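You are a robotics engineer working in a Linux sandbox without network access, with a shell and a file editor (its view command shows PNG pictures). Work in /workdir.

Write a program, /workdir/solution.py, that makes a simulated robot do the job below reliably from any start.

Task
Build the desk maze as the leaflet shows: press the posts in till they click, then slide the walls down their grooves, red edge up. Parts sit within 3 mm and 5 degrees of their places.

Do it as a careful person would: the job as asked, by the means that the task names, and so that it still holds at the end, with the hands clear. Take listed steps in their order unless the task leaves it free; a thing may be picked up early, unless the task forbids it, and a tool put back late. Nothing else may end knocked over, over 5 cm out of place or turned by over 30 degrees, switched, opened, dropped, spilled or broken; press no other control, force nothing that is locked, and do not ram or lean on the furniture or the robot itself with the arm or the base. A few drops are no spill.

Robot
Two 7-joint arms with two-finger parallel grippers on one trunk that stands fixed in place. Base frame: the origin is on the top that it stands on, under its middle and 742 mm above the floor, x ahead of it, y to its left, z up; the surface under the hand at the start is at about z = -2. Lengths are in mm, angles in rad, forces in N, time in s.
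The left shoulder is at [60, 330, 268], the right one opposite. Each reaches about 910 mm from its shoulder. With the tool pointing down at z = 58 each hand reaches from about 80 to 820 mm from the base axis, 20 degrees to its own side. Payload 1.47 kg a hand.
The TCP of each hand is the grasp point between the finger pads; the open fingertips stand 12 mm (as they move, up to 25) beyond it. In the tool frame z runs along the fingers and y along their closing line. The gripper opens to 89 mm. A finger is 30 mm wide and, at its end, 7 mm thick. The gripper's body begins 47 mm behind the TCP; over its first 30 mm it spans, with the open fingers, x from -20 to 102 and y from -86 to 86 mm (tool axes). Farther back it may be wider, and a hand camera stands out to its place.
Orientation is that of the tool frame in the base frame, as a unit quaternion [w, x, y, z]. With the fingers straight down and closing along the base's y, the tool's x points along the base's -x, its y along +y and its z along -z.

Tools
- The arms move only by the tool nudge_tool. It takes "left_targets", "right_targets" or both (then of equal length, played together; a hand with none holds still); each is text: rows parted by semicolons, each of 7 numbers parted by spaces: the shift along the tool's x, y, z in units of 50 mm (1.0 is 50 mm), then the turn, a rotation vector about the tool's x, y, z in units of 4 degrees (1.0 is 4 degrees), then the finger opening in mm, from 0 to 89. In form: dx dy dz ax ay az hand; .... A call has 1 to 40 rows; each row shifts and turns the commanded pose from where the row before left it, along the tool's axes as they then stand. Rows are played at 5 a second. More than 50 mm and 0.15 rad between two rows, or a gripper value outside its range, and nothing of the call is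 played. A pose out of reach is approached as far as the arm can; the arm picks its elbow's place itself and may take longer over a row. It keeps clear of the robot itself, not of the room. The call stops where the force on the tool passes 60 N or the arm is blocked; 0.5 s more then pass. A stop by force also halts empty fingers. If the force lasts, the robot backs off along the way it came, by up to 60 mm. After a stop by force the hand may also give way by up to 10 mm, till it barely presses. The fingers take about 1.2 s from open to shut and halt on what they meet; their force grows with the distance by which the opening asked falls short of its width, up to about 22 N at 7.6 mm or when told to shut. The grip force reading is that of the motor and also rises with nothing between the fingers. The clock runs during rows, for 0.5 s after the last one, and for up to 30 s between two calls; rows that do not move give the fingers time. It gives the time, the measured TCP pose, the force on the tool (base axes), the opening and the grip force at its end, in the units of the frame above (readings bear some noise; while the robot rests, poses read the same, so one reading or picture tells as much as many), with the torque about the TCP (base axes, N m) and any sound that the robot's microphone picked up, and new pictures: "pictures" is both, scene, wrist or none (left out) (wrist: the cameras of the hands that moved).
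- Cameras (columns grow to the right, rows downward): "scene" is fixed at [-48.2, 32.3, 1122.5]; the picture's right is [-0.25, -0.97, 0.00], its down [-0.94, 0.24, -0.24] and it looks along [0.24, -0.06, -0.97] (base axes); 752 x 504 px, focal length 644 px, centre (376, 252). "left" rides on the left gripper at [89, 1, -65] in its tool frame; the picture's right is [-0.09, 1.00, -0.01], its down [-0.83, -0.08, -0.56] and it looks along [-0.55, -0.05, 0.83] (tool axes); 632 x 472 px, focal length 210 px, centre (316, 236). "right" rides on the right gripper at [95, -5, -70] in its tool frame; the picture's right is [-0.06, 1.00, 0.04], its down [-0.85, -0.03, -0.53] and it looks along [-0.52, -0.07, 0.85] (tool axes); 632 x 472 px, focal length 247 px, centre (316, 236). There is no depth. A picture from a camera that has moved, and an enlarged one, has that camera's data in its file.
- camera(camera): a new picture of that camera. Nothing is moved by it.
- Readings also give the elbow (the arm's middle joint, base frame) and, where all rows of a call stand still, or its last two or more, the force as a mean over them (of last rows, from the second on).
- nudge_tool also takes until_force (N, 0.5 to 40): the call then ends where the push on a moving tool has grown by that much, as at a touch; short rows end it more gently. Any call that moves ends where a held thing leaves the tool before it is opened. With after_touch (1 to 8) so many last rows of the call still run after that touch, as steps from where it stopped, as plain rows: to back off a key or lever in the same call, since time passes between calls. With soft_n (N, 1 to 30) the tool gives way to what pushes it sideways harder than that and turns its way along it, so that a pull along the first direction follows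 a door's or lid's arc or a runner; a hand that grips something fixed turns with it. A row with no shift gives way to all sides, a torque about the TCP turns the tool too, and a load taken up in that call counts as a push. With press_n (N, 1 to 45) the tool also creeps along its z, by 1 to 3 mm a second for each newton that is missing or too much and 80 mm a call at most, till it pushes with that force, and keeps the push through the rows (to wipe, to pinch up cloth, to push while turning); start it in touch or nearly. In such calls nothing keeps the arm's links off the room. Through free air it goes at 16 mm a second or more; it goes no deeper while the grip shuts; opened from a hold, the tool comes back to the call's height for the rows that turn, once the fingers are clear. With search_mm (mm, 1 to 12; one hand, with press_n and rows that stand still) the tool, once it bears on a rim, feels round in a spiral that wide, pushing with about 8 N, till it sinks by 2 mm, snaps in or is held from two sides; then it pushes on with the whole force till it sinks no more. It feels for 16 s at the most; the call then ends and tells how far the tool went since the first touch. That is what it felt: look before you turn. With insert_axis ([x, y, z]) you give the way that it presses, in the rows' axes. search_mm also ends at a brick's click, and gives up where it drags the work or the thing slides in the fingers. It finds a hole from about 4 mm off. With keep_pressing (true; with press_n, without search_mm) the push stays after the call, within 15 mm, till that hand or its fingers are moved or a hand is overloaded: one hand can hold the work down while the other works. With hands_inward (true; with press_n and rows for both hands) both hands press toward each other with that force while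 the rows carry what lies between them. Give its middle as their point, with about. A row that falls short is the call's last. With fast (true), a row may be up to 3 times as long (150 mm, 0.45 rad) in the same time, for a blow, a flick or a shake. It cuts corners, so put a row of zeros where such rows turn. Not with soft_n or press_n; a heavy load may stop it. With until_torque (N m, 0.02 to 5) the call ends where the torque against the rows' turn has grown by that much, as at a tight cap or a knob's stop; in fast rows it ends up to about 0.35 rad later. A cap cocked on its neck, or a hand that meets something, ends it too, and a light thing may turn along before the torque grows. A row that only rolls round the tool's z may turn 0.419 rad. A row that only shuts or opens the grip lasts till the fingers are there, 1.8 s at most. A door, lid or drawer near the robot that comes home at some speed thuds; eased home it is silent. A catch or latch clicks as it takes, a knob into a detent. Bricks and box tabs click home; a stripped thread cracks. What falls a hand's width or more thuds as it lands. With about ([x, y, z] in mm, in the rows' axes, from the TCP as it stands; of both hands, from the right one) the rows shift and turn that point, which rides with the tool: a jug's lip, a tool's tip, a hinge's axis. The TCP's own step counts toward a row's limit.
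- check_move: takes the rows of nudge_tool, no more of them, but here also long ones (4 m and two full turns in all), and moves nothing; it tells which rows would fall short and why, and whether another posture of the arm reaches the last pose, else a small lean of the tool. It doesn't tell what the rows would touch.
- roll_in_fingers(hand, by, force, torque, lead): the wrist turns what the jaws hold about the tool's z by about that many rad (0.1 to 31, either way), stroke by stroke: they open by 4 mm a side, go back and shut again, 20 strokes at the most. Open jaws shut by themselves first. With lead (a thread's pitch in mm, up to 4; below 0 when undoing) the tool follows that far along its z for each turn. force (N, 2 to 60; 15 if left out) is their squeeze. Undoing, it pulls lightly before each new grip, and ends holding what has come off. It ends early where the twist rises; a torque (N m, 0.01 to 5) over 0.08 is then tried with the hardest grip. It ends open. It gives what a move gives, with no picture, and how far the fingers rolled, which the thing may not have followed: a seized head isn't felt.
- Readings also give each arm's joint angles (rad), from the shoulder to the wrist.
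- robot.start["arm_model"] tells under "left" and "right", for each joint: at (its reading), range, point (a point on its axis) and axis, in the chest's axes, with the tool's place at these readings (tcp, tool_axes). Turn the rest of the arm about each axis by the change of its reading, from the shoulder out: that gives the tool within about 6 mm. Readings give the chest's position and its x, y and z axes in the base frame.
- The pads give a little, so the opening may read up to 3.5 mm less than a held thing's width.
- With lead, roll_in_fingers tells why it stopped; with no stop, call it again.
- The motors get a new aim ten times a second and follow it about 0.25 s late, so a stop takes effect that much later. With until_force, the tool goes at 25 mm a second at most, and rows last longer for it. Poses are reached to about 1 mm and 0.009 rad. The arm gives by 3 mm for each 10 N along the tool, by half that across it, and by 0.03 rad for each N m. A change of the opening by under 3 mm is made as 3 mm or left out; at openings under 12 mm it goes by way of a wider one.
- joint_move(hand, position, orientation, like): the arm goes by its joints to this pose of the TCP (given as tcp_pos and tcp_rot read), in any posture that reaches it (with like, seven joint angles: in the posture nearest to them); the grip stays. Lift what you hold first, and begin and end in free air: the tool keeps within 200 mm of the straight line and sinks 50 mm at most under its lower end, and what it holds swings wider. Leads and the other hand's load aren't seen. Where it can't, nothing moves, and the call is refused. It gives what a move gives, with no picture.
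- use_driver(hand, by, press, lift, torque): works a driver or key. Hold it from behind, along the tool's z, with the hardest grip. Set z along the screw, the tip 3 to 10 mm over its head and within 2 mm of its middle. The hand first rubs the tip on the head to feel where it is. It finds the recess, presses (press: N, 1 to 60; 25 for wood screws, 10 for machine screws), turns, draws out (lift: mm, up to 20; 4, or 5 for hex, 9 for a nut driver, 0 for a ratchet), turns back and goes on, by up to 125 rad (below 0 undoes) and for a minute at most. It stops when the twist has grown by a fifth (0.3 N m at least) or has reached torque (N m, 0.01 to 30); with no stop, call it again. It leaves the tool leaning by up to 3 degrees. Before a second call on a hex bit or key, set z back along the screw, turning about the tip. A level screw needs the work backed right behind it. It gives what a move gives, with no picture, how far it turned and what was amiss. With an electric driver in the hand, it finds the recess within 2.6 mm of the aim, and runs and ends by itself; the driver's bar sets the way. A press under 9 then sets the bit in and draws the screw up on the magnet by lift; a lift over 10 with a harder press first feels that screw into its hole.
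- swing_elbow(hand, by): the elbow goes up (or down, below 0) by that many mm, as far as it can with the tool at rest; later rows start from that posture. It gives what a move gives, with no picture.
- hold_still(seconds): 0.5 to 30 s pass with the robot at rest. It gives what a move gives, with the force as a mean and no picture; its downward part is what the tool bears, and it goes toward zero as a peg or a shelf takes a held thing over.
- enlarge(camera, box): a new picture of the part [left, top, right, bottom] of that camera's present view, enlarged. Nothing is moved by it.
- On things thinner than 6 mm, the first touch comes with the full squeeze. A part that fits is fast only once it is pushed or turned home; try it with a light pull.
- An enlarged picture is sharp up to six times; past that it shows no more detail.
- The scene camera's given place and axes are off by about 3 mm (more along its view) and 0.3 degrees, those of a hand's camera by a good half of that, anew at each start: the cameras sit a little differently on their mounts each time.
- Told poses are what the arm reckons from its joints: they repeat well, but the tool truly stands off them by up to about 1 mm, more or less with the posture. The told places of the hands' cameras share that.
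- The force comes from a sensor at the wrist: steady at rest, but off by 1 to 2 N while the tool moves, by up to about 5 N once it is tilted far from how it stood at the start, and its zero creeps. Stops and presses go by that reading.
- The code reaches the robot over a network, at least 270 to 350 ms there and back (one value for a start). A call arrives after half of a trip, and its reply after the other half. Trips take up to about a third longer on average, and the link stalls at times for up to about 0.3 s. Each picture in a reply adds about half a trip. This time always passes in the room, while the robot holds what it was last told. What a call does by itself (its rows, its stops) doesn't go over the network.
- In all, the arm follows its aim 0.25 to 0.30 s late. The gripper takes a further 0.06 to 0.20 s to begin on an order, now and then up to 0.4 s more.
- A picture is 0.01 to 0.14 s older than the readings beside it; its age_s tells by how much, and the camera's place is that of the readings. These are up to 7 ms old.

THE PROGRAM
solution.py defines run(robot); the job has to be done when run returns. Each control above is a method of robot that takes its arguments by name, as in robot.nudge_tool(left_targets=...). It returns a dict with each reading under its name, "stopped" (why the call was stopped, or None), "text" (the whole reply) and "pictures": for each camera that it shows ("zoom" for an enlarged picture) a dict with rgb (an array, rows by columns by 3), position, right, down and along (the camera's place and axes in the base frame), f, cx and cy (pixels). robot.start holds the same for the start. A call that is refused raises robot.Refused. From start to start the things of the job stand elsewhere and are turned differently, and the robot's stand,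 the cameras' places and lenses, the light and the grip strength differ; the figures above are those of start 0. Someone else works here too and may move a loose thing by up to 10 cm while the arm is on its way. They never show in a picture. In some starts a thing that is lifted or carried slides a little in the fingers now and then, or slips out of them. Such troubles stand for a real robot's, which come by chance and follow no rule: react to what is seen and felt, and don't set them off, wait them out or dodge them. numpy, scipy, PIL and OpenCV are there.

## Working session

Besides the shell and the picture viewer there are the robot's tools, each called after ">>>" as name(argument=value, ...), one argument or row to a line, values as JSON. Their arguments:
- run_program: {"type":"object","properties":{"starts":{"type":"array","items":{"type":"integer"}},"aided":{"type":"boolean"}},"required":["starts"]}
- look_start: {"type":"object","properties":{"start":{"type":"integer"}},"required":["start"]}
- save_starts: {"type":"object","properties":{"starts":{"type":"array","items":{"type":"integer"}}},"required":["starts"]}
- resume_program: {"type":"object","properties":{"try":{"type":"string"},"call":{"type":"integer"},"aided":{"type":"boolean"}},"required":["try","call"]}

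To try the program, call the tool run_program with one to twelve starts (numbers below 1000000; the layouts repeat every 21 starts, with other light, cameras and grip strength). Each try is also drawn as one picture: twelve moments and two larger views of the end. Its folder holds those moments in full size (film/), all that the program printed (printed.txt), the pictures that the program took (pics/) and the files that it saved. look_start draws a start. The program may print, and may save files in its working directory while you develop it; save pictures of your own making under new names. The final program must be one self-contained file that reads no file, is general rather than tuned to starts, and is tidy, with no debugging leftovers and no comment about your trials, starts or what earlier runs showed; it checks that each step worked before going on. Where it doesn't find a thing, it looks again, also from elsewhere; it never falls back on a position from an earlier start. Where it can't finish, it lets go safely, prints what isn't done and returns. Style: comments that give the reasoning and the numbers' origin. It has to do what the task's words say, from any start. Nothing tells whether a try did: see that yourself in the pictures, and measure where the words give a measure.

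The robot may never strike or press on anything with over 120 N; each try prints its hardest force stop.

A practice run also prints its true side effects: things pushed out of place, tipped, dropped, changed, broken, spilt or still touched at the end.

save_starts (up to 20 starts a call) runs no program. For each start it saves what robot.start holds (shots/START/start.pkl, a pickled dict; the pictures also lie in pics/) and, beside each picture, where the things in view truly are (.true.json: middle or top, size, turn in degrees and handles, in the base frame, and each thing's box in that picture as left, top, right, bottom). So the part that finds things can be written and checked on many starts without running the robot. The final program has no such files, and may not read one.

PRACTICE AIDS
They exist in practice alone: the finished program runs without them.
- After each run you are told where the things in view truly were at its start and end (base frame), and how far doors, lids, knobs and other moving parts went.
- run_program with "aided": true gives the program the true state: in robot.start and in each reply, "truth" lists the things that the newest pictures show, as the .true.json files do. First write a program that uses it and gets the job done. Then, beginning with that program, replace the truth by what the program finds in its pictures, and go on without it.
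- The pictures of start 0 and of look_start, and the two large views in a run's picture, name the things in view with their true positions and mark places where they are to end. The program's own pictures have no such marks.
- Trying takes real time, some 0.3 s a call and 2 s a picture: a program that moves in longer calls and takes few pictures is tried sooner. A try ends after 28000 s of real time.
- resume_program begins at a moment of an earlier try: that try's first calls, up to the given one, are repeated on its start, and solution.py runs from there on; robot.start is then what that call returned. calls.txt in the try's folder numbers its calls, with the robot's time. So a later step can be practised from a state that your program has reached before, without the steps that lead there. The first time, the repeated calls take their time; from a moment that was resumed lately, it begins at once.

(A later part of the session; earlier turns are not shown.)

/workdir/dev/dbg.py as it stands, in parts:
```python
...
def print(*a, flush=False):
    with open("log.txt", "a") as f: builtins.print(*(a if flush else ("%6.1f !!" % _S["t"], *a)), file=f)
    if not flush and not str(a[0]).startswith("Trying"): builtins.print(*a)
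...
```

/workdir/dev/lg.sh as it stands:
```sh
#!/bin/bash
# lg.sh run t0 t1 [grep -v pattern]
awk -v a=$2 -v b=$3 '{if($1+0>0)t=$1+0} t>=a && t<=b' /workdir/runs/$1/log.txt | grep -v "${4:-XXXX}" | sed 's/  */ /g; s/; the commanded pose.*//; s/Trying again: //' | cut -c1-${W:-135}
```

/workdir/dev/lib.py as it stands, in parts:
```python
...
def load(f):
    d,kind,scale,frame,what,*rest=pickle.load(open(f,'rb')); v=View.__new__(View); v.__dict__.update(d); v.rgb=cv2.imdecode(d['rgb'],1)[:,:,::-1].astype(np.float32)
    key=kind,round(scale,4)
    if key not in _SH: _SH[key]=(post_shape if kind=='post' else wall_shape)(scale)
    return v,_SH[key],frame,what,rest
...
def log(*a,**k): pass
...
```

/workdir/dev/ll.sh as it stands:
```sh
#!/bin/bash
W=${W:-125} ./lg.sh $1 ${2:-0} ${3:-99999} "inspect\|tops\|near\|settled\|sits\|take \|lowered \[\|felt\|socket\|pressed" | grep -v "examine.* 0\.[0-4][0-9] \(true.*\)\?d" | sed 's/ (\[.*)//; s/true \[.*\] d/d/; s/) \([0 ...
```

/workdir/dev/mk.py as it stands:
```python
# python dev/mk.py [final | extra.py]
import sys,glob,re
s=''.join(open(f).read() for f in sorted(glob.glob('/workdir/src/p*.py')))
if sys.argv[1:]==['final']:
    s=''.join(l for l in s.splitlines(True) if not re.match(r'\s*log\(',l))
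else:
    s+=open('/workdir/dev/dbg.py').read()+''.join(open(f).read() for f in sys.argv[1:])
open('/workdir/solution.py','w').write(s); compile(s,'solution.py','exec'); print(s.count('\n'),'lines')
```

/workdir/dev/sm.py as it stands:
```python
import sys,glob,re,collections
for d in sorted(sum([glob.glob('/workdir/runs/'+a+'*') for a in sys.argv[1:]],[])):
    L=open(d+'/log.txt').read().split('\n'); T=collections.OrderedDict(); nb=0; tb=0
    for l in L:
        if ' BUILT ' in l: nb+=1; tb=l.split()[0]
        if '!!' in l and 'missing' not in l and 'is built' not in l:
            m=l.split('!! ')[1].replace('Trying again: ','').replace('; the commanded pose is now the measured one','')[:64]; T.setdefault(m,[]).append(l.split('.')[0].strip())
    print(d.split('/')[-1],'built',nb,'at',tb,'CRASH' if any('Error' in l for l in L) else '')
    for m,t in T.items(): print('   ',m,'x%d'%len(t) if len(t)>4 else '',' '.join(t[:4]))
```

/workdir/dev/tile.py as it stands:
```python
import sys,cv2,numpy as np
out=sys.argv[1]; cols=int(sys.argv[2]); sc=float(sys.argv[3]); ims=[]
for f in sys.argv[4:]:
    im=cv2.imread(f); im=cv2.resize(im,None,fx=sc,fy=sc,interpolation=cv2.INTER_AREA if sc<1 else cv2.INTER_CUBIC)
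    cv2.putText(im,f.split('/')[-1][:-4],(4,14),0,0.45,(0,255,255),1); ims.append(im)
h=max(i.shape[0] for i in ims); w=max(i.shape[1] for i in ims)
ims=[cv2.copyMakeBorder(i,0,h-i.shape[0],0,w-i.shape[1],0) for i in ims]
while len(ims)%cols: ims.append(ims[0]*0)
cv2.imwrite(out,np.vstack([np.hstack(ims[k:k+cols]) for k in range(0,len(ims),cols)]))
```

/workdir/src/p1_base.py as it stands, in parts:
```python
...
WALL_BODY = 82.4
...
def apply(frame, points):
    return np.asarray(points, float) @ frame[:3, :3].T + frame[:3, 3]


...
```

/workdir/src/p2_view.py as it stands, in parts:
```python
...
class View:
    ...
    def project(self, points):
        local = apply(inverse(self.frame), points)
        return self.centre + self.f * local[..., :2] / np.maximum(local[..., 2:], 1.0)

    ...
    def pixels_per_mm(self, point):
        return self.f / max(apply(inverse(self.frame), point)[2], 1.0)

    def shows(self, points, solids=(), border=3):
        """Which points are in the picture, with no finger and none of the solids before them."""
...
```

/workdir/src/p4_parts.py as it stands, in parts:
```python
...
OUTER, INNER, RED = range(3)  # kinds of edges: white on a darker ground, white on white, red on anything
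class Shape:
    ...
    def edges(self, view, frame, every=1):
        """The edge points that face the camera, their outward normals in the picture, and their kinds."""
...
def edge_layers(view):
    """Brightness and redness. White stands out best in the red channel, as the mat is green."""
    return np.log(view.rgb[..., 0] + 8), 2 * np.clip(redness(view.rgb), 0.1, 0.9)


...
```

>>> run_program(
  starts=[200,201,202,203,204,205,206,207,208,209,210,214],
)

```text
start 200: the program ran to its end; ended at 1476 s after 787 calls; force stops 1, the hardest at 60 N; side effects: none; picture: runs/038_start200/film.png
truly, at the start (base frame, mm): short wall middle [125.0, 141.0, 9.0], turned 74.0 degrees; short wall middle [498.0, -239.0, 9.0], turned -168.0 degrees; short wall middle [324.0, 319.0, 9.0], turned 30.0 degrees; short wall middle [301.0, -221.0, 9.0], turned -98.0 degrees; short wall middle [166.0, 284.0, 9.0], turned -20.0 degrees; short wall middle [146.0, 23.0, 9.0], turned 151.0 degrees; short wall middle [479.0, 532.0, 9.0], turned 151.0 degrees; short wall middle [492.0, -293.0, 9.0], turned 7.0 degrees; short wall middle [260.0, 488.0, 9.0], turned 8.0 degrees; short wall middle [456.0, -411.0, 9.0], turned 72.0 degrees; short wall middle [555.0, 329.0, 9.0], turned 115.0 degrees; short wall middle [353.0, -455.0, 9.0], turned 177.0 degrees; grooved post middle [475.0, 296.0, -3.0], turned 152.0 degrees; grooved post middle [480.0, 227.0, -3.0], turned 93.0 degrees; grooved post middle [553.0, 403.0, -3.0], turned -28.0 degrees; grooved post middle [554.0, 243.0, -3.0], turned 43.0 degrees
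truly, at the end (base frame, mm): short wall middle [259.0, 137.0, 24.0], turned 82.0 degrees; short wall middle [246.0, 46.0, 24.0], turned -98.0 degrees; short wall middle [441.0, 113.0, 24.0], turned 82.0 degrees; short wall middle [376.0, -18.0, 24.0], turned -8.0 degrees; short wall middle [233.0, -45.0, 24.0], turned 82.0 degrees; short wall middle [416.0, -71.0, 24.0], turned -98.0 degrees; short wall middle [402.0, 164.0, 24.0], turned 172.0 degrees; short wall middle [273.0, -97.0, 24.0], turned -8.0 degrees; short wall middle [298.0, 85.0, 24.0], turned 172.0 degrees; short wall middle [310.0, 177.0, 24.0], turned 172.0 degrees; short wall middle [365.0, -110.0, 24.0], turned -8.0 degrees; short wall middle [429.0, 21.0, 24.0], turned -98.0 degrees; grooved post middle [435.0, 66.0, 20.0], turned 172.0 degrees; grooved post middle [356.0, 170.0, 20.0], turned 172.0 degrees; grooved post middle [344.0, 79.0, 20.0], turned 172.0 degrees; grooved post middle [319.0, -104.0, 20.0], turned 172.0 degrees
A post has slipped out of the left hand.
The maze is built.

start 201: the program ran to its end; ended at 1460 s after 736 calls; force stops 0; side effects: none; picture: runs/038_start201/film.png
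truly, at the start (base frame, mm): short wall middle [486.0, 339.0, 12.0], turned 51.0 degrees; short wall middle [244.0, -267.0, 12.0], turned -77.0 degrees; short wall middle [211.0, 437.0, 12.0], turned 112.0 degrees; short wall middle [132.0, 13.0, 12.0], turned 162.0 degrees; short wall middle [104.0, 181.0, 12.0], turned 72.0 degrees; short wall middle [538.0, -273.0, 12.0], turned -124.0 degrees; short wall middle [371.0, 456.0, 12.0], turned 44.0 degrees; short wall middle [322.0, -224.0, 12.0], turned 4.0 degrees; short wall middle [367.0, 296.0, 12.0], turned 19.0 degrees; short wall middle [46.0, -230.0, 12.0], turned 39.0 degrees; short wall middle [488.0, 243.0, 12.0], turned -158.0 degrees; short wall middle [359.0, -295.0, 12.0], turned -123.0 degrees; grooved post middle [218.0, 288.0, -1.0], turned -139.0 degrees; grooved post middle [285.0, 265.0, -1.0], turned -170.0 degrees; grooved post middle [356.0, 248.0, -1.0], turned 166.0 degrees; grooved post middle [183.0, 223.0, -1.0], turned 173.0 degrees
truly, at the end (base frame, mm): short wall middle [436.0, -73.0, 29.0], turned 95.0 degrees; short wall middle [390.0, -128.0, 29.0], turned 4.0 degrees; short wall middle [220.0, 111.0, 29.0], turned 94.0 degrees; short wall middle [290.0, -136.0, 29.0], turned -176.0 degrees; short wall middle [366.0, 172.0, 29.0], turned 5.0 degrees; short wall middle [265.0, 165.0, 29.0], turned 5.0 degrees; short wall middle [428.0, 27.0, 29.0], turned -85.0 degrees; short wall middle [274.0, 65.0, 29.0], turned 5.0 degrees; short wall middle [420.0, 127.0, 29.0], turned 95.0 degrees; short wall middle [236.0, -90.0, 29.0], turned -86.0 degrees; short wall middle [227.0, 10.0, 29.0], turned 94.0 degrees; short wall middle [381.0, -28.0, 29.0], turned 4.0 degrees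; grooved post middle [331.0, -32.0, 25.0], turned -176.0 degrees; grooved post middle [231.0, -40.0, 25.0], turned -175.0 degrees; grooved post middle [315.0, 168.0, 25.0], turned -176.0 degrees; grooved post middle [339.0, -132.0, 25.0], turned 95.0 degrees
The maze is built.

start 202: the program ran to its end; ended at 1344 s after 700 calls; force stops 0; side effects: none; picture: runs/038_start202/film.png
truly, at the start (base frame, mm): short wall middle [121.0, -46.0, 11.0], turned 2.0 degrees; short wall middle [205.0, -348.0, 11.0], turned -100.0 degrees; short wall middle [166.0, 93.0, 11.0], turned -75.0 degrees; short wall middle [298.0, -352.0, 11.0], turned 176.0 degrees; short wall middle [79.0, 228.0, 11.0], turned -140.0 degrees; short wall middle [322.0, -405.0, 11.0], turned -157.0 degrees; short wall middle [484.0, -6.0, 11.0], turned 80.0 degrees; short wall middle [82.0, -205.0, 11.0], turned 89.0 degrees; short wall middle [366.0, 152.0, 11.0], turned 151.0 degrees; short wall middle [132.0, -148.0, 11.0], turned 86.0 degrees; short wall middle [536.0, 122.0, 11.0], turned -2.0 degrees; short wall middle [451.0, -489.0, 11.0], turned -4.0 degrees; grooved post middle [327.0, 118.0, -2.0], turned 24.0 degrees; grooved post middle [442.0, 103.0, -2.0], turned -52.0 degrees; grooved post middle [339.0, 338.0, -2.0], turned 44.0 degrees; grooved post middle [280.0, 239.0, -2.0], turned -136.0 degrees
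truly, at the end (base frame, mm): short wall middle [255.0, -256.0, 28.0], turned -5.0 degrees; short wall middle [209.0, -200.0, 28.0], turned -96.0 degrees; short wall middle [367.0, -163.0, 28.0], turned -5.0 degrees; short wall middle [275.0, -51.0, 28.0], turned 175.0 degrees; short wall middle [219.0, -98.0, 28.0], turned 85.0 degrees; short wall middle [434.0, -14.0, 28.0], turned -95.0 degrees; short wall middle [358.0, -266.0, 28.0], turned 175.0 degrees; short wall middle [228.0, 4.0, 28.0], turned 85.0 degrees; short wall middle [423.0, -116.0, 28.0], turned 85.0 degrees; short wall middle [284.0, 52.0, 28.0], turned -5.0 degrees; short wall middle [387.0, 41.0, 28.0], turned -5.0 degrees; short wall middle [415.0, -219.0, 28.0], turned 84.0 degrees; grooved post middle [326.0, -56.0, 24.0], turned 175.0 degrees; grooved post middle [429.0, -66.0, 24.0], turned 175.0 degrees; grooved post middle [214.0, -149.0, 24.0], turned 175.0 degrees; grooved post middle [307.0, -261.0, 24.0], turned 175.0 degrees
The maze is built.

start 203: the program ran to its end; ended at 1430 s after 742 calls; force stops 0; side effects: none; picture: runs/038_start203/film.png
truly, at the start (base frame, mm): short wall middle [197.0, 320.0, 10.0], turned 49.0 degrees; short wall middle [448.0, -200.0, 10.0], turned 29.0 degrees; short wall middle [19.0, 186.0, 10.0], turned -40.0 degrees; short wall middle [266.0, -197.0, 10.0], turned 173.0 degrees; short wall middle [318.0, 566.0, 10.0], turned -94.0 degrees; short wall middle [364.0, -162.0, 10.0], turned -94.0 degrees; short wall middle [294.0, 311.0, 10.0], turned 151.0 degrees; short wall middle [309.0, -434.0, 10.0], turned -6.0 degrees; short wall middle [198.0, -324.0, 10.0], turned -102.0 degrees; short wall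 middle [399.0, 366.0, 10.0], turned 114.0 degrees; short wall middle [476.0, -39.0, 10.0], turned -82.0 degrees; grooved post middle [485.0, 380.0, -2.0], turned 40.0 degrees; grooved post middle [127.0, 150.0, -2.0], turned -49.0 degrees; grooved post middle [442.0, 168.0, -2.0], turned 91.0 degrees; grooved post middle [440.0, 442.0, -2.0], turned -36.0 degrees; grooved post middle [430.0, -384.0, -2.0], turned -51.0 degrees
truly, at the end (base frame, mm): short wall middle [199.0, 152.0, 27.0], turned -80.0 degrees; short wall middle [293.0, -86.0, 27.0], turned 10.0 degrees; short wall middle [217.0, 53.0, 27.0], turned -80.0 degrees; short wall middle [374.0, 31.0, 27.0], turned -170.0 degrees; short wall middle [240.0, 210.0, 27.0], turned -170.0 degrees; short wall middle [433.0, -10.0, 27.0], turned -80.0 degrees; short wall middle [257.0, 111.0, 27.0], turned -170.0 degrees; short wall middle [397.0, 188.0, 27.0], turned 100.0 degrees; short wall middle [338.0, 228.0, 27.0], turned 10.0 degrees; short wall middle [235.0, -46.0, 27.0], turned -80.0 degrees; short wall middle [414.0, 89.0, 27.0], turned 100.0 degrees; short wall middle [392.0, -68.0, 27.0], turned 10.0 degrees; grooved post middle [343.0, -78.0, 23.0], turned -170.0 degrees; grooved post middle [307.0, 120.0, 23.0], turned -170.0 degrees; grooved post middle [325.0, 21.0, 23.0], turned -170.0 degrees; grooved post middle [226.0, 3.0, 23.0], turned -170.0 degrees
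The maze is built.

start 204: the program ran to its end; ended at 1539 s after 763 calls; force stops 0; side effects: none; picture: runs/038_start204/film.png
truly, at the start (base frame, mm): short wall middle [391.0, 656.0, 9.0], turned 11.0 degrees; short wall middle [460.0, -111.0, 9.0], turned 124.0 degrees; short wall middle [459.0, -219.0, 9.0], turned -124.0 degrees; short wall middle [561.0, 494.0, 9.0], turned 98.0 degrees; short wall middle [64.0, -106.0, 9.0], turned -49.0 degrees; short wall middle [79.0, 458.0, 9.0], turned 112.0 degrees; short wall middle [379.0, 454.0, 9.0], turned 89.0 degrees; short wall middle [120.0, -6.0, 9.0], turned -152.0 degrees; short wall middle [111.0, 562.0, 9.0], turned 109.0 degrees; short wall middle [257.0, -279.0, 9.0], turned 28.0 degrees; grooved post middle [486.0, 340.0, -2.0], turned -43.0 degrees; grooved post middle [517.0, 574.0, -2.0], turned -7.0 degrees; grooved post middle [446.0, 441.0, -2.0], turned -132.0 degrees; grooved post middle [193.0, 493.0, -2.0], turned 46.0 degrees; grooved post middle [370.0, -24.0, -2.0], turned -56.0 degrees; grooved post middle [355.0, -214.0, 0.0], turned -54.0 degrees
truly, at the end (base frame, mm): short wall middle [294.0, 329.0, 25.0], turned 178.0 degrees; short wall middle [423.0, 95.0, 25.0], turned 88.0 degrees; short wall middle [240.0, 102.0, 25.0], turned -92.0 degrees; short wall middle [427.0, 187.0, 25.0], turned -92.0 degrees; short wall middle [283.0, 54.0, 25.0], turned -2.0 degrees; short wall middle [375.0, 51.0, 25.0], turned -2.0 degrees; short wall middle [244.0, 194.0, 25.0], turned -92.0 degrees; short wall middle [386.0, 326.0, 25.0], turned -2.0 degrees; short wall middle [379.0, 142.0, 25.0], turned -2.0 degrees; short wall middle [247.0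, 285.0, 25.0], turned 88.0 degrees; short wall middle [291.0, 237.0, 25.0], turned -2.0 degrees; short wall middle [430.0, 278.0, 25.0], turned -92.0 degrees; grooved post middle [329.0, 53.0, 21.0], turned 178.0 degrees; grooved post middle [333.0, 144.0, 21.0], turned 178.0 degrees; grooved post middle [340.0, 327.0, 21.0], turned 178.0 degrees; grooved post middle [428.0, 232.0, 21.0], turned 178.0 degrees
The maze is built.

start 205: the program ran to its end; ended at 1344 s after 726 calls; force stops 0; side effects: none; picture: runs/038_start205/film.png
truly, at the start (base frame, mm): short wall middle [198.0, 411.0, 14.0], turned -28.0 degrees; short wall middle [169.0, 84.0, 14.0], turned 90.0 degrees; short wall middle [345.0, 397.0, 14.0], turned 18.0 degrees; short wall middle [304.0, -200.0, 14.0], turned -93.0 degrees; short wall middle [104.0, 502.0, 14.0], turned -46.0 degrees; short wall middle [378.0, -123.0, 14.0], turned -130.0 degrees; short wall middle [405.0, 325.0, 14.0], turned 146.0 degrees; short wall middle [456.0, -109.0, 14.0], turned 136.0 degrees; short wall middle [248.0, 527.0, 14.0], turned -173.0 degrees; short wall middle [82.0, -107.0, 14.0], turned 147.0 degrees; short wall middle [468.0, 326.0, 14.0], turned -100.0 degrees; short wall middle [546.0, -342.0, 14.0], turned -175.0 degrees; grooved post middle [264.0, 358.0, 2.0], turned -76.0 degrees; grooved post middle [561.0, 506.0, 2.0], turned 79.0 degrees; grooved post middle [469.0, 540.0, 2.0], turned -76.0 degrees; grooved post middle [533.0, 367.0, 2.0], turned -15.0 degrees
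truly, at the end (base frame, mm): short wall middle [270.0, -5.0, 29.0], turned -87.0 degrees; short wall middle [309.0, 136.0, 29.0], turned -177.0 degrees; short wall middle [450.0, 98.0, 29.0], turned -87.0 degrees; short wall middle [446.0, 191.0, 29.0], turned -87.0 degrees; short wall middle [264.0, 88.0, 29.0], turned -87.0 degrees; short wall middle [304.0, 229.0, 29.0], turned -177.0 degrees; short wall middle [455.0, 5.0, 29.0], turned 93.0 degrees; short wall middle [396.0, 235.0, 29.0], turned -177.0 degrees; short wall middle [406.0, 48.0, 29.0], turned 3.0 degrees; short wall middle [260.0, 180.0, 29.0], turned -87.0 degrees; short wall middle [319.0, -49.0, 29.0], turned -177.0 degrees; short wall middle [410.0, -43.0, 29.0], turned -177.0 degrees; grooved post middle [364.0, -46.0, 25.0], turned -177.0 degrees; grooved post middle [452.0, 51.0, 25.0], turned -177.0 degrees; grooved post middle [355.0, 139.0, 25.0], turned -177.0 degrees; grooved post middle [448.0, 144.0, 25.0], turned -177.0 degrees
The maze is built.

start 206: the program ran to its end; ended at 3016 s after 857 calls; force stops 0; side effects: dm post is still touched; picture: runs/038_start206/film.png
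truly, at the start (base frame, mm): short wall middle [634.0, 306.0, 9.0], turned 59.0 degrees; short wall middle [179.0, -289.0, 9.0], turned -122.0 degrees; short wall middle [209.0, 296.0, 9.0], turned -97.0 degrees; short wall middle [256.0, -324.0, 9.0], turned 70.0 degrees; short wall middle [374.0, 141.0, 9.0], turned -51.0 degrees; short wall middle [105.0, -159.0, 9.0], turned 165.0 degrees; short wall middle [148.0, 200.0, 9.0], turned 138.0 degrees; short wall middle [310.0, -288.0, 9.0], turned -93.0 degrees; short wall middle [380.0, 405.0, 9.0], turned 49.0 degrees; short wall middle [430.0, -289.0, 9.0], turned -90.0 degrees; short wall middle [580.0, 341.0, 9.0], turned 69.0 degrees; short wall middle [501.0, -331.0, 9.0], turned -11.0 degrees; grooved post middle [469.0, 144.0, -2.0], turned -10.0 degrees; grooved post middle [298.0, 147.0, -2.0], turned 31.0 degrees; grooved post middle [524.0, 173.0, -2.0], turned 141.0 degrees; grooved post middle [271.0, 291.0, -2.0], turned 49.0 degrees
truly, at the end (base frame, mm): short wall middle [634.0, 306.0, 9.0], turned 59.0 degrees; short wall middle [179.0, -289.0, 9.0], turned -122.0 degrees; short wall middle [209.0, 296.0, 9.0], turned -97.0 degrees; short wall middle [256.0, -324.0, 9.0], turned 70.0 degrees; short wall middle [374.0, 141.0, 9.0], turned -51.0 degrees; short wall middle [105.0, -159.0, 9.0], turned 165.0 degrees; short wall middle [148.0, 200.0, 9.0], turned 138.0 degrees; short wall middle [310.0, -288.0, 9.0], turned -93.0 degrees; short wall middle [380.0, 405.0, 9.0], turned 49.0 degrees; short wall middle [430.0, -289.0, 9.0], turned -90.0 degrees; short wall middle [580.0, 341.0, 9.0], turned 69.0 degrees; short wall middle [501.0, -331.0, 9.0], turned -11.0 degrees; grooved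 post middle [332.0, -107.0, 21.0], turned 169.0 degrees; grooved post middle [243.0, -91.0, 21.0], turned 170.0 degrees; grooved post middle [316.0, -197.0, 21.0], turned 170.0 degrees; grooved post middle [438.0, -34.0, 21.0], turned 171.0 degrees
Not finished: time cap.
Posts missing: [(2, 2)]
Walls missing: [((1, 0), (1, 1)), ((2, 1), (2, 2)), ((0, 2), (1, 2)), ((1, 2), (2, 2)), ((2, 2), (3, 2)), ((0, 0), (0, 1)), ((3, 0), (3, 1)), ((0, 1), (0, 2)), ((3, 1), (3, 2)), ((0, 0), (1, 0)), ((1, 0), (2, 0)), ((2, 0), (3, 0))]

start 207: the program ran to its end; ended at 1541 s after 777 calls; force stops 0; side effects: none; picture: runs/038_start207/film.png
truly, at the start (base frame, mm): short wall middle [133.0, 176.0, 12.0], turned 91.0 degrees; short wall middle [379.0, -428.0, 12.0], turned -53.0 degrees; short wall middle [471.0, 517.0, 12.0], turned 82.0 degrees; short wall middle [576.0, -258.0, 12.0], turned 65.0 degrees; short wall middle [236.0, 329.0, 12.0], turned 131.0 degrees; short wall middle [93.0, -169.0, 12.0], turned -105.0 degrees; short wall middle [355.0, 310.0, 12.0], turned -106.0 degrees; short wall middle [177.0, -398.0, 12.0], turned 8.0 degrees; short wall middle [422.0, 308.0, 12.0], turned -108.0 degrees; short wall middle [271.0, -240.0, 12.0], turned 23.0 degrees; short wall middle [587.0, 382.0, 12.0], turned -68.0 degrees; short wall middle [586.0, -356.0, 12.0], turned -111.0 degrees; grooved post middle [587.0, 261.0, 1.0], turned 85.0 degrees; grooved post middle [522.0, 109.0, -1.0], turned -42.0 degrees; grooved post middle [222.0, 230.0, -1.0], turned 44.0 degrees; grooved post middle [503.0, 420.0, -1.0], turned -73.0 degrees
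truly, at the end (base frame, mm): short wall middle [413.0, -114.0, 28.0], turned 179.0 degrees; short wall middle [414.0, -15.0, 28.0], turned -1.0 degrees; short wall middle [463.0, -65.0, 28.0], turned 89.0 degrees; short wall middle [318.0, 184.0, 28.0], turned 179.0 degrees; short wall middle [268.0, 135.0, 28.0], turned 89.0 degrees; short wall middle [417.0, 182.0, 28.0], turned -1.0 degrees; short wall middle [317.0, 85.0, 28.0], turned 179.0 degrees; short wall middle [266.0, -62.0, 28.0], turned 89.0 degrees; short wall middle [466.0, 132.0, 28.0], turned -91.0 degrees; short wall middle [464.0, 34.0, 28.0], turned 89.0 degrees; short wall middle [315.0, -112.0, 28.0], turned 179.0 degrees; short wall middle [267.0, 37.0, 28.0], turned -91.0 degrees; grooved post middle [364.0, -113.0, 24.0], turned 178.0 degrees; grooved post middle [465.0, 83.0, 24.0], turned 179.0 degrees; grooved post middle [365.0, -14.0, 24.0], turned 179.0 degrees; grooved post middle [268.0, 86.0, 24.0], turned 179.0 degrees
A post has slipped out of the left hand.
The maze is built.

start 208: the program ran to its end; ended at 2761 s after 1367 calls; force stops 0; side effects: dm board was pushed out of place; picture: runs/038_start208/film.png
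truly, at the start (base frame, mm): short wall middle [227.0, 292.0, 12.0], turned -162.0 degrees; short wall middle [463.0, -182.0, 12.0], turned 123.0 degrees; short wall middle [102.0, 150.0, 12.0], turned -23.0 degrees; short wall middle [333.0, -178.0, 12.0], turned 137.0 degrees; short wall middle [446.0, 296.0, 12.0], turned -79.0 degrees; short wall middle [117.0, -55.0, 12.0], turned 112.0 degrees; short wall middle [113.0, 462.0, 12.0], turned -180.0 degrees; short wall middle [379.0, -441.0, 12.0], turned 34.0 degrees; short wall middle [308.0, 313.0, 12.0], turned -113.0 degrees; short wall middle [227.0, -250.0, 12.0], turned 77.0 degrees; short wall middle [479.0, 393.0, 12.0], turned 84.0 degrees; short wall middle [515.0, -397.0, 12.0], turned -29.0 degrees; grooved post middle [214.0, 361.0, -1.0], turned -178.0 degrees; grooved post middle [374.0, 468.0, 2.0], turned 89.0 degrees; grooved post middle [387.0, 375.0, -1.0], turned 4.0 degrees; grooved post middle [401.0, 276.0, -1.0], turned 21.0 degrees
truly, at the end (base frame, mm): short wall middle [396.0, 458.0, 42.0], turned -174.0 degrees; short wall middle [293.0, 448.0, 42.0], turned -174.0 degrees; short wall middle [246.0, 391.0, 40.0], turned -84.0 degrees; short wall middle [416.0, 252.0, 34.0], turned -174.0 degrees; short wall middle [463.0, 308.0, 36.0], turned -84.0 degrees; short wall middle [256.0, 288.0, 36.0], turned 96.0 degrees; short wall middle [267.0, 184.0, 32.0], turned -84.0 degrees; short wall middle [453.0, 411.0, 40.0], turned 96.0 degrees; short wall middle [304.0, 345.0, 38.0], turned -174.0 degrees; short wall middle [426.0, 148.0, 30.0], turned -175.0 degrees; short wall middle [473.0, 205.0, 32.0], turned 96.0 degrees; short wall middle [328.0, -191.0, 12.0], turned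 45.0 degrees; grooved post middle [459.0, 360.0, 34.0], turned -174.0 degrees; grooved post middle [469.0, 256.0, 30.0], turned -175.0 degrees; grooved post middle [262.0, 236.0, 30.0], turned -174.0 degrees; grooved post middle [355.0, 350.0, 34.0], turned -174.0 degrees
A wall has slipped out of the left hand.
Not finished: the wall at ((2, 0), (3, 0)) would not go in.
Posts missing: []
Walls missing: [((2, 0), (3, 0))]

start 209: the program ran to its end; ended at 1357 s after 726 calls; force stops 0; side effects: none; picture: runs/038_start209/film.png
truly, at the start (base frame, mm): short wall middle [307.0, -463.0, 12.0], turned 3.0 degrees; short wall middle [434.0, 359.0, 12.0], turned -9.0 degrees; short wall middle [476.0, -426.0, 12.0], turned -64.0 degrees; short wall middle [207.0, 325.0, 12.0], turned -61.0 degrees; short wall middle [180.0, -54.0, 12.0], turned -68.0 degrees; short wall middle [112.0, -127.0, 12.0], turned -166.0 degrees; short wall middle [344.0, 279.0, 12.0], turned 176.0 degrees; short wall middle [196.0, -363.0, 12.0], turned 130.0 degrees; short wall middle [135.0, 117.0, 12.0], turned 150.0 degrees; short wall middle [452.0, -192.0, 12.0], turned -28.0 degrees; grooved post middle [464.0, 185.0, 0.0], turned -174.0 degrees; grooved post middle [325.0, 414.0, 3.0], turned -97.0 degrees; grooved post middle [374.0, 471.0, 0.0], turned 95.0 degrees; grooved post middle [437.0, 304.0, 0.0], turned 22.0 degrees; grooved post middle [489.0, -129.0, 0.0], turned 176.0 degrees; grooved post middle [510.0, -242.0, 0.0], turned 10.0 degrees
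truly, at the end (base frame, mm): short wall middle [230.0, 121.0, 27.0], turned -83.0 degrees; short wall middle [282.0, 81.0, 27.0], turned -172.0 degrees; short wall middle [428.0, 54.0, 27.0], turned -82.0 degrees; short wall middle [307.0, -104.0, 27.0], turned 8.0 degrees; short wall middle [242.0, 29.0, 27.0], turned -82.0 degrees; short wall middle [415.0, 147.0, 27.0], turned -82.0 degrees; short wall middle [255.0, -64.0, 27.0], turned -82.0 degrees; short wall middle [363.0, 187.0, 27.0], turned -172.0 degrees; short wall middle [388.0, 0.0, 27.0], turned -172.0 degrees; short wall middle [401.0, -92.0, 27.0], turned -172.0 degrees; short wall middle [441.0, -40.0, 27.0], turned 98.0 degrees; short wall middle [270.0, 175.0, 27.0], turned -172.0 degrees; grooved post middle [434.0, 7.0, 23.0], turned -172.0 degrees; grooved post middle [248.0, -18.0, 23.0], turned -174.0 degrees; grooved post middle [354.0, -99.0, 23.0], turned 98.0 degrees; grooved post middle [316.0, 180.0, 23.0], turned -172.0 degrees
A wall has slipped out of the right hand.
The maze is built.

start 210: the program ran to its end; ended at 1380 s after 730 calls; force stops 0; side effects: none; picture: runs/038_start210/film.png
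truly, at the start (base frame, mm): short wall middle [401.0, 175.0, 16.0], turned -1.0 degrees; short wall middle [120.0, -32.0, 16.0], turned 46.0 degrees; short wall middle [533.0, 434.0, 16.0], turned 20.0 degrees; short wall middle [211.0, -300.0, 16.0], turned -18.0 degrees; short wall middle [422.0, 217.0, 16.0], turned 5.0 degrees; short wall middle [74.0, -150.0, 16.0], turned -98.0 degrees; short wall middle [550.0, 283.0, 16.0], turned -73.0 degrees; short wall middle [429.0, -271.0, 16.0], turned -122.0 degrees; short wall middle [409.0, 438.0, 16.0], turned 78.0 degrees; short wall middle [374.0, -456.0, 16.0], turned 165.0 degrees; short wall middle [402.0, 297.0, 16.0], turned 14.0 degrees; short wall middle [467.0, -287.0, 16.0], turned 76.0 degrees; grooved post middle [178.0, 147.0, 4.0], turned 173.0 degrees; grooved post middle [277.0, 262.0, 4.0], turned 139.0 degrees; grooved post middle [193.0, 271.0, 4.0], turned 45.0 degrees; grooved post middle [171.0, 324.0, 4.0], turned -22.0 degrees
truly, at the end (base frame, mm): short wall middle [443.0, -118.0, 32.0], turned -89.0 degrees; short wall middle [249.0, -122.0, 32.0], turned 91.0 degrees; short wall middle [390.0, 123.0, 32.0], turned 1.0 degrees; short wall middle [245.0, 71.0, 32.0], turned 91.0 degrees; short wall middle [298.0, -170.0, 32.0], turned 1.0 degrees; short wall middle [247.0, -25.0, 32.0], turned -89.0 degrees; short wall middle [394.0, -168.0, 32.0], turned -179.0 degrees; short wall middle [441.0, -21.0, 32.0], turned -89.0 degrees; short wall middle [440.0, 75.0, 32.0], turned 91.0 degrees; short wall middle [295.0, 24.0, 32.0], turned -179.0 degrees; short wall middle [393.0, -71.0, 32.0], turned 1.0 degrees; short wall middle [293.0, 122.0, 32.0], turned -179.0 degrees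; grooved post middle [342.0, 122.0, 28.0], turned -179.0 degrees; grooved post middle [246.0, 23.0, 28.0], turned -179.0 degrees; grooved post middle [345.0, -72.0, 28.0], turned -179.0 degrees; grooved post middle [346.0, -169.0, 28.0], turned -179.0 degrees
The maze is built.

start 214: the program ran to its end; ended at 1581 s after 800 calls; force stops 0; side effects: none; picture: runs/038_start214/film.png
truly, at the start (base frame, mm): short wall middle [573.0, 297.0, 19.0], turned -49.0 degrees; short wall middle [63.0, -115.0, 19.0], turned 61.0 degrees; short wall middle [554.0, 433.0, 19.0], turned 112.0 degrees; short wall middle [408.0, -296.0, 19.0], turned -8.0 degrees; short wall middle [454.0, 201.0, 19.0], turned 9.0 degrees; short wall middle [114.0, -257.0, 19.0], turned 168.0 degrees; short wall middle [358.0, 196.0, 19.0], turned -49.0 degrees; short wall middle [236.0, -321.0, 19.0], turned 155.0 degrees; short wall middle [226.0, 398.0, 19.0], turned 134.0 degrees; short wall middle [472.0, -20.0, 19.0], turned -95.0 degrees; short wall middle [71.0, 165.0, 19.0], turned -10.0 degrees; short wall middle [345.0, -527.0, 19.0], turned 128.0 degrees; grooved post middle [449.0, 244.0, 6.0], turned 25.0 degrees; grooved post middle [81.0, 55.0, 6.0], turned -47.0 degrees; grooved post middle [116.0, 236.0, 6.0], turned 91.0 degrees; grooved post middle [240.0, 269.0, 6.0], turned 45.0 degrees
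truly, at the end (base frame, mm): short wall middle [296.0, 122.0, 36.0], turned -9.0 degrees; short wall middle [349.0, -194.0, 36.0], turned -9.0 degrees; short wall middle [407.0, -152.0, 36.0], turned 81.0 degrees; short wall middle [440.0, 48.0, 36.0], turned 81.0 degrees; short wall middle [423.0, -52.0, 36.0], turned 81.0 degrees; short wall middle [206.0, -121.0, 36.0], turned 81.0 degrees; short wall middle [280.0, 22.0, 36.0], turned -9.0 degrees; short wall middle [248.0, -179.0, 36.0], turned 171.0 degrees; short wall middle [396.0, 106.0, 36.0], turned 171.0 degrees; short wall middle [222.0, -21.0, 36.0], turned 81.0 degrees; short wall middle [238.0, 80.0, 36.0], turned 81.0 degrees; short wall middle [365.0, -94.0, 36.0], turned 171.0 degrees; grooved post middle [347.0, 115.0, 32.0], turned 171.0 degrees; grooved post middle [415.0, -102.0, 32.0], turned 171.0 degrees; grooved post middle [331.0, 14.0, 32.0], turned 170.0 degrees; grooved post middle [315.0, -86.0, 32.0], turned 171.0 degrees
The maze is built.
```

```bash
cd /workdir/dev; python sm.py 038 | grep -A9 "start200\|start206\|start208" | cut -c1-110 | head -48; W=135 ./ll.sh 038_start206 0 3000 400 | awk '/BUILT/{n++} n>=7' | head -32; grep -B7 -A6 "passed its limit" ../runs/038_start200/log.txt | cut -c1-130 | head -16
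```

```text
038_start200 built 20 at 1464.2 
    the fingers have missed the post  336
    there is no post where one was seen  624
    stopped in row 9 (right hand): the force on the tool passed its   708
    stopped (left hand): the held thing left the tool  765
    A post has slipped out of the left hand.  767
    the wall has turned in the fingers  1426
038_start201 built 20 at 1443.0 
038_start202 built 20 at 1334.6 
038_start203 built 20 at 1414.1 
--
038_start206 built 7 at 634.4 CRASH
    there is no post where one was seen x15 792 856 947 1428
    no post is to be found  1379
    the right arm finds no way  2649 2667 2667 2667
    Not finished: time cap.  3016
038_start207 built 20 at 1529.3 
    stopped (left hand): the held thing left the tool  141
    A post has slipped out of the left hand.  143
    the post has turned in the fingers  611
    the fingers have missed the post  835
--
038_start208 built 19 at 1792.0 
    stopped in row 8 (left hand): the arm was blocked (arm near the   413
    there is no post where one was seen  867 1058
    the wall does not go down  1874
    the place (2, 0) of the board is not to be seen x31 1881 1969 1990 2008
    stopped (left hand): the held thing left the tool  1888
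    A wall has slipped out of the left hand.  1889
    there is no wall where one was seen  1923
    Not finished: the wall at ((2, 0), (3, 0)) would not go in.  2742
038_start209 built 20 at 1347.6 
 634.4 BUILT post (1,2) 
 645.0 examine post [43.4 -238.8 -1.97] [0.40 -1.04 0.03] [-1.00 0.00 0.00] 0.80 d031
 645.0 drag [43.4 -238.8 -1.97] [-2.58 29.9 0.00] right 
 667.7 dragged [0.02 0.65 -0.88] [1.70 0.60 4.20] 
 680.1 examine post [43.4 -238.9 -1.98] [-0.03 -0.53 -0.01] [-1.00 0.00 -0.00] 0.84 d032
 680.1 drag [43.4 -238.9 -1.98] [-10.2 28.2 0.00] right 
 702.1 dragged [-0.16 1.68 -1.07] [1.60 1.60 4.50] 
 715.4 examine post [43.3 -239.4 -1.95] [0.32 -2.07 0.03] [-1.00 0.00 -0.00] 0.82 d033
 715.4 drag [43.3 -239.4 -1.95] [5.24 29.5 0.00] right 
 737.9 dragged [-2.02 1.12 -1.20] [1.30 1.10 4.60] 
 750.3 examine post [43.8 -238.9 -1.96] [0.96 -0.38 -0.01] [-1.00 0.00 0.00] 0.82 d034
 750.3 drag [43.8 -238.9 -1.96] [-17.2 24.6 0.00] right 
 774.9 dragged [-14.2 21.2 -2.59] [-0.50 1.70 2.80] 
 778.1 fetch post [29.4 -217.5 -1.96] right 11.57 (True,1,-0.44,0.00,11,6.00) 0
 792.6 !! there is no post where one was seen
 802.1 search post [29.4 -217.5 -7.66] 1 0 ([199.6 -81.4],[170.9 -104.7],[-7.27 -265.7],[151.0 -78.8],[177.9 -95.5],[111.5 -262.8],[127
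 833.4 search post [310.3 -127.3 -7.66] 1 1 ([363.8 -110.7],[345.9 -189.0],[104.3 -34.2],[107.8 -62.0],[100.8 -40.2],[140.9 -280.0],[12
 833.4 fetch post [72.1 -34.2 -2.00] right 18.74 (True,1,-0.61,-0.42,11,6.00) 0
 856.4 !! there is no post where one was seen
 864.4 search post [72.1 -34.2 -7.66] 1 0 d045
 902.0 search post [310.3 -127.3 -7.66] 1 0 ([364.2 -113.7],[388.2 78.7],[346.1 68.2],[406.6 86.8],[351.0 92.7],[414.2 89.4],[369.2 -34
 902.0 examine post [387.1 90.0 10.9] [-1.05 11.3 3.46] [-0.53 0.66 -0.53] 0.57 d052
 902.0 examine post [389.6 92.3 8.78] [-17.0 5.50 1.35] [-0.53 0.66 -0.54] 0.68 d054
 902.0 fetch post [389.6 92.3 8.78] left 6.41 (True,0,0.00,0.00,0,6.00) 0
 947.0 !! there is no post where one was seen
 959.8 search post [389.6 92.3 -7.66] 1 0 ([364.5 283.9],[421.5 -144.6],[386.0 269.6],[351.2 -136.5],[379.0 83.2],[491.7 280.4],[391.9 
 992.1 search post [310.3 -127.3 -7.66] 1 0 d061
1017.4 search post [334.8 10.5 -7.66] 1 0 ([400.8 63.6],[379.8 2.43],[363.9 -152.5],[327.6 35.6],[302.5 21.3],[297.1 41.0],[350.8 -130.
1047.5 search post [470.7 -196.4 -7.66] 1 0 d070
1081.9 search post [509.1 20.2 -7.66] 1 0 d075
1110.4 search post [343.7 -397.3 -7.66] 1 0 ([372.3 -506.6],[127.0 -403.5],[277.4 -418.8],[266.6 -438.5],[380.6 -210.0],[297.8 -199.0],
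1135.0 search post [458.9 252.5 -7.66] 1 0 ([371.2 295.5],[385.5 275.8],[411.9 68.4],[432.1 281.2],[478.6 292.0],[595.9 321.3],[370.4 3
 636.0 search post [478.4 295.0 -8.53] 1 1 ([442.4 170.7],[486.1 388.7]) d032
 636.0 examine post [440.1 171.4 -2.77] [-2.32 0.65 -9.60] [-1.00 -0.00 0.00] 0.33 d033
 636.0 fetch post [93.4 -190.9 -2.77] right 7.46 (False,1,-0.44,0.00,-8,6.00) 0 [1.01 -0.77 -0.00 2.94 0.20 1.36 0.40] 
 669.4 examine post [99.2 -188.7 -2.35] [7.65 5.91 0.42] [-1.00 -0.02 -0.00] 0.80 d034
 669.4 take right 7.35 (False,1,-0.44,0.00,-15,6.00) 0 
 699.0 gripped 0.01 11.60 11.52 [0.05 0.22 0.18] 
 701.1 set down [379.9 -190.0 21.9] 
 708.0   .. [380.1, -190.6, 22.1] stopped in row 9 (right hand): the force on the tool passed its limit at 60 N (the readings are 
 708.0 !! Trying again: stopped in row 9 (right hand): the force on the tool passed its limit at 60 N (the readings are from after
 712.1 set down [379.9 -190.0 21.9] 
 721.4 fetch post [379.9 -194.3 -2.77] right 1.16 (False,0,0.00,0.00,-19,6.00) 0 [0.45 -0.24 -0.00 2.59 0.00 0.79 -1.12] 
 727.1 examine post [380.0 -194.1 -2.72] [0.13 -3.39 0.05] [-1.00 0.00 0.00] 0.84 d035
 727.1 take right 1.16 (False,0,0.00,0.00,-19,6.00) 0 
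 740.5 gripped -0.53 11.60 11.52 [-0.03 0.38 -0.96] 
 747.4 inspect post [0.44 -0.16 0.09] [-0.00 -0.18 0.17] 0.75 d036
```

```bash
cd /workdir/dev; W=125 ./lg.sh 038_start208 1838 1892 | grep -v "search"; grep "board again" ../runs/038_start208/log.txt | head -3; grep -B4 -A1 "was blocked" ../runs/038_start208/log.txt | cut -c1-220 | head -6; R=../runs/038_start206; python tile.py ../view/a.png 3 0.7 $R/d031.jpg $R/d036.jpg $R/d054.jpg
```

```text
1842.5 inspect wall [0.07 0.09 -0.52] [0.03 -0.12 -0.18] 0.61 d135
1842.5 tops ((2,0),(3,0)) left [0.49 0.59 0.00] [0.56 0.67 0.00] 
1847.5 inspect wall [-0.01 -0.00 -0.24] [0.04 0.04 0.01] 0.54 d136
1847.5 SLID wall [1.70 -0.05 -2.59] [0.01 3.76 0.02] 0.71 d137
1847.5 near False [0.49 0.59 0.00] 
1849.8 settled [-0.18 0.34 40.4] [0.11 0.03 0.10] 
1851.2 lowered [-0.09 0.23 39.1] [-0.30 -0.60 -0.40] 
1853.9 lowered again 0 [-0.49 0.27 39.1] [-0.50 -0.30 -0.30] 
1856.7 lowered again 0.80 [0.79 0.03 39.3] [-0.10 -0.80 0.40] 
1859.5 lowered again -0.80 [-0.25 -0.36 39.2] [-0.50 -0.30 0.40] 
1862.3 lowered again 1.70 [1.19 -0.01 39.3] [-0.70 -0.30 0.20] 
1865.1 lowered again -1.70 [-0.72 -0.01 39.2] [-0.30 -0.20 -0.10] 
1867.9 lowered again 2.60 [2.46 0.56 39.2] [-0.30 -0.20 0.00] 
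1872.3 lowered again -2.60 [-1.87 -0.50 20.0] [-0.40 -1.00 -2.90] 
1874.1 lowered harder [-2.49 -0.71 15.8] [-0.50 0.10 -3.60] 
1874.1 !! the wall does not go down
1881.8 inspect wall [-0.71 -0.99 -0.05] [-0.02 0.04 0.08] 0.68 d138
1881.8 unseen (2,0) d139
1881.8 !! the place (2, 0) of the board is not to be seen
1888.3 .. [387.5, 199.8, 241.6] stopped (left hand): the held thing left the tool
1888.3 !! stopped (left hand): the held thing left the tool
1889.9 !! A wall has slipped out of the left hand.
 382.7 examine post [218.1 362.2 -0.46] [3.71 0.51 0.05] [-1.00 -0.00 -0.00] 0.80 d017
 382.7 take left 6.41 (False,1,-0.26,0.00,0,6.00) 0 
 403.7 gripped -0.24 12.70 13.01 [-0.32 -0.09 0.25] 
 405.7 set down [120.5 63.8 22.6] 
 413.4   .. [120.7, 63.7, 30.3] stopped in row 8 (left hand): the arm was blocked (arm near the robot's body); the commanded pose is now the measured one heard=None F=[0.1, 0.1, -0.1] w=12.7
 413.4 !! Trying again: stopped in row 8 (left hand): the arm was blocked (arm near the robot's body); the commanded pose is now the measured one
```

View /workdir/view/a.png

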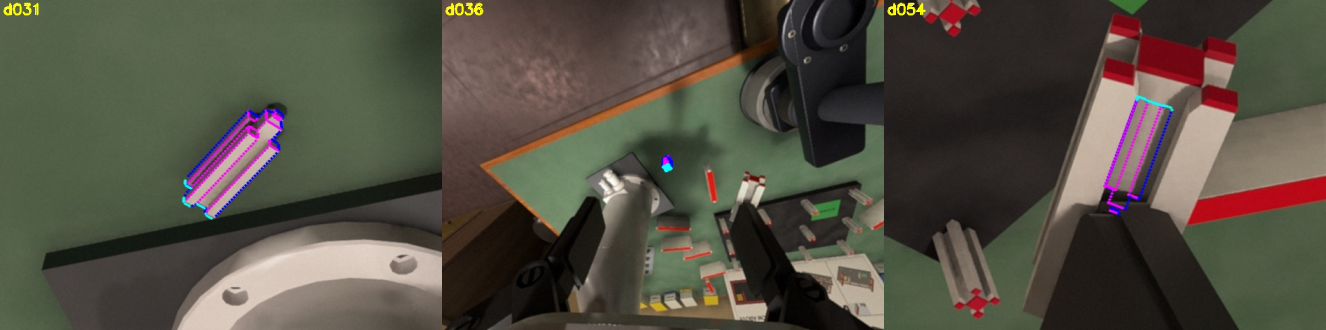

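```bash
cd /workdir/dev; grep " 187[0-9]\.[0-9] s" ../runs/038_start208/calls.txt; cat > e13.py <<'E'

def _run(robot):
    r=robot.hold_still(seconds=0.5); out=[(r["left_tcp_pos"][2],r["left_ft_force"][2])]
    for k in range(6):
        r=robot.nudge_tool(left_targets="0 0 -0.06 0 0 0 0; 0 0 0 0 0 0 0; 0 0 0 0 0 0 0; 0 0 0 0 0 0 0"); out.append((r["left_tcp_pos"][2],r["left_ft_force"][2]))
    print(out)
E
python mk.py e13.py; cat > t35.py <<'E'
from lib import *
import re,collections
from multiprocessing import Pool
def one(f):
    v,sh,fr,what,(guess,tool)=load(f)
    den=v.pixels_per_mm(guess[:3,3]); L=cv2.GaussianBlur(edge_layers(v)[1],(0,0),max(.15*den,.9))
    p,n,k=sh.edges(v,guess); m=(k==RED)&v.shows(apply(guess,p),border=6); p,n=p[m],n[m]
    px=v.project(apply(guess,p)); o=np.linspace(-3,3,61)*den
    a,b=((px+(o[:,None,None]+g)*n).astype(np.float32) for g in(-1.5,1.5))
    s=cv2.remap(L,a,None,1)-cv2.remap(L,b,None,1); d=o[s.argmax(0)]/den
    g=lambda m:np.median(d[m]) if m.sum()>3 else np.nan
    W=sh.bounds[1,1]-.01; X=WALL_BODY/2*sh.scale-.01
    return f[14:26]+' '+v.hand,((g(p[:,1]>W)+g(p[:,1]<-W))/2,(g(p[:,0]>X)+g(p[:,0]<-X))/2,den,sh.scale)
fs=[]
for r in sorted(glob.glob('/workdir/runs/03[78]_start*')):
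    prev=''
    for l in open(r+'/log.txt'):
        if ' inspect wall' in l and 'gripped' in prev: fs.append(r+'/'+l.split()[-1]+'.pkl')
        prev=l
D=collections.defaultdict(list)
for k,x in Pool(4).map(one,fs): D[k].append(x)
for k,x in D.items(): print(k[9:],np.nanmedian(x,0).round(2)[[0,1,3]],end=' | ')
E
python t35.py
```

```text
900 1872.3 s nudge_tool
901 1874.1 s nudge_tool
902 1875.8 s nudge_tool
903 1878.3 s nudge_tool
2213 lines
132 left [-0.06  0.13  0.99] | 132 right [-0.01 -0.17  0.99] | 133 right [0.05 0.18 1.02] | 133 left [-0.15  0.08  1.02] | 134 left [0.01 0.05 0.97] | 134 right [-0.05  0.4   0.97] | 135 left [-0.3   0.05  1.06] | 135 right [ 0.23 -0.01  1.06] | 137 left [0.   0.13 0.96] | 137 right [-0.07  0.13  0.96] | 138 right [-0.25 -0.2   1.05] | 138 left [-0.02  0.05  1.05] | 140 left [0.2  0.25 1.05] | 140 right [0.15 0.1  1.05] | 142 left [0.05 0.2  0.97] | 142 right [0.08 0.03 0.97] | 144 left [-0.02 -0.05  1.02] | 144 right [-0.02 -0.12  1.02] | 145 left [0.2  0.44 1.08] | 145 right [0.15 0.29 1.08] | 200 left [-0.4   0.03  0.96] | 200 right [ 0.05 -0.15  0.96] | 201 right [ 0.   -0.1   1.05] | 201 left [-0.05 -0.05  1.05] | 202 right [0.03 0.15 1.07] | 202 left [-0.06  0.04  1.07] | 203 left [-0.25  0.3   1.05] | 203 right [0.05 0.08 1.05] | 204 left [ 0.1  -0.02  0.95] | 204 right [0.15 0.1  0.95] | 205 left [0.03 0.03 0.96] | 205 right [-0.4  -0.12  0.96] | 207 left [-0.06  0.2   1.03] | 207 right [-0.06  0.09  1.03] | 208 left [-0.05  0.1   1.08] | 208 right [-0.02  0.1   1.08] | 209 right [ 0.05 -0.1   0.98] | 209 left [0.01 0.18 0.98] | 210 right [ 0.2  -0.01  1.01] | 210 left [ 0.25 -0.15  1.01] | 214 left [0.15 0.15 1.06] | 214 right [-0.1   0.25  1.06] | 
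```

>>> resume_program(
  try="038_start208",
  call=901,
)

```text
start 208: the program ran to its end; ended at 1885 s after 7 calls; force stops 0; side effects: dm wall is still touched; picture: runs/039_start208/film.png
truly, at the start (base frame, mm): short wall middle [227.0, 292.0, 12.0], turned -162.0 degrees; short wall middle [463.0, -182.0, 12.0], turned 123.0 degrees; short wall middle [102.0, 150.0, 12.0], turned -23.0 degrees; short wall middle [333.0, -178.0, 12.0], turned 137.0 degrees; short wall middle [446.0, 296.0, 12.0], turned -79.0 degrees; short wall middle [117.0, -55.0, 12.0], turned 112.0 degrees; short wall middle [113.0, 462.0, 12.0], turned -180.0 degrees; short wall middle [379.0, -441.0, 12.0], turned 34.0 degrees; short wall middle [308.0, 313.0, 12.0], turned -113.0 degrees; short wall middle [227.0, -250.0, 12.0], turned 77.0 degrees; short wall middle [479.0, 393.0, 12.0], turned 84.0 degrees; short wall middle [515.0, -397.0, 12.0], turned -29.0 degrees; grooved post middle [214.0, 361.0, -1.0], turned -178.0 degrees; grooved post middle [374.0, 468.0, 2.0], turned 89.0 degrees; grooved post middle [387.0, 375.0, -1.0], turned 4.0 degrees; grooved post middle [401.0, 276.0, -1.0], turned 21.0 degrees
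truly, at the end (base frame, mm): short wall middle [357.0, 220.0, 33.0], turned -175.0 degrees; short wall middle [253.0, 211.0, 41.0], turned -175.0 degrees; short wall middle [207.0, 154.0, 45.0], turned -85.0 degrees; short wall middle [375.0, 13.0, 33.0], turned -175.0 degrees; short wall middle [423.0, 69.0, 30.0], turned -85.0 degrees; short wall middle [226.0, -53.0, 59.0], turned -85.0 degrees; short wall middle [414.0, 173.0, 30.0], turned 95.0 degrees; short wall middle [263.0, 107.0, 41.0], turned -175.0 degrees; short wall middle [385.0, -91.0, 33.0], turned -175.0 degrees; short wall middle [432.0, -34.0, 30.0], turned 95.0 degrees; short wall middle [281.0, -99.0, 41.0], turned 5.0 degrees; grooved post middle [417.0, 121.0, 25.0], turned -175.0 degrees; grooved post middle [427.0, 17.0, 25.0], turned -175.0 degrees; grooved post middle [220.0, -1.0, 41.0], turned -175.0 degrees; grooved post middle [314.0, 111.0, 33.0], turned -175.0 degrees; grooved post middle [323.0, 8.0, 33.0], turned -175.0 degrees
[(69.2, -3.9), (71.4, -5.7), (74.2, -5.6), (77.1, -5.5), (80.4, -5.5), (83.1, -6.2), (85.5, -7.3)]
```

```bash
cd /workdir/dev; R=../runs/038_start208; python tile.py ../view/a.png 2 1.0 $R/d136.jpg $R/d137.jpg
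```

```text
(no output)
```

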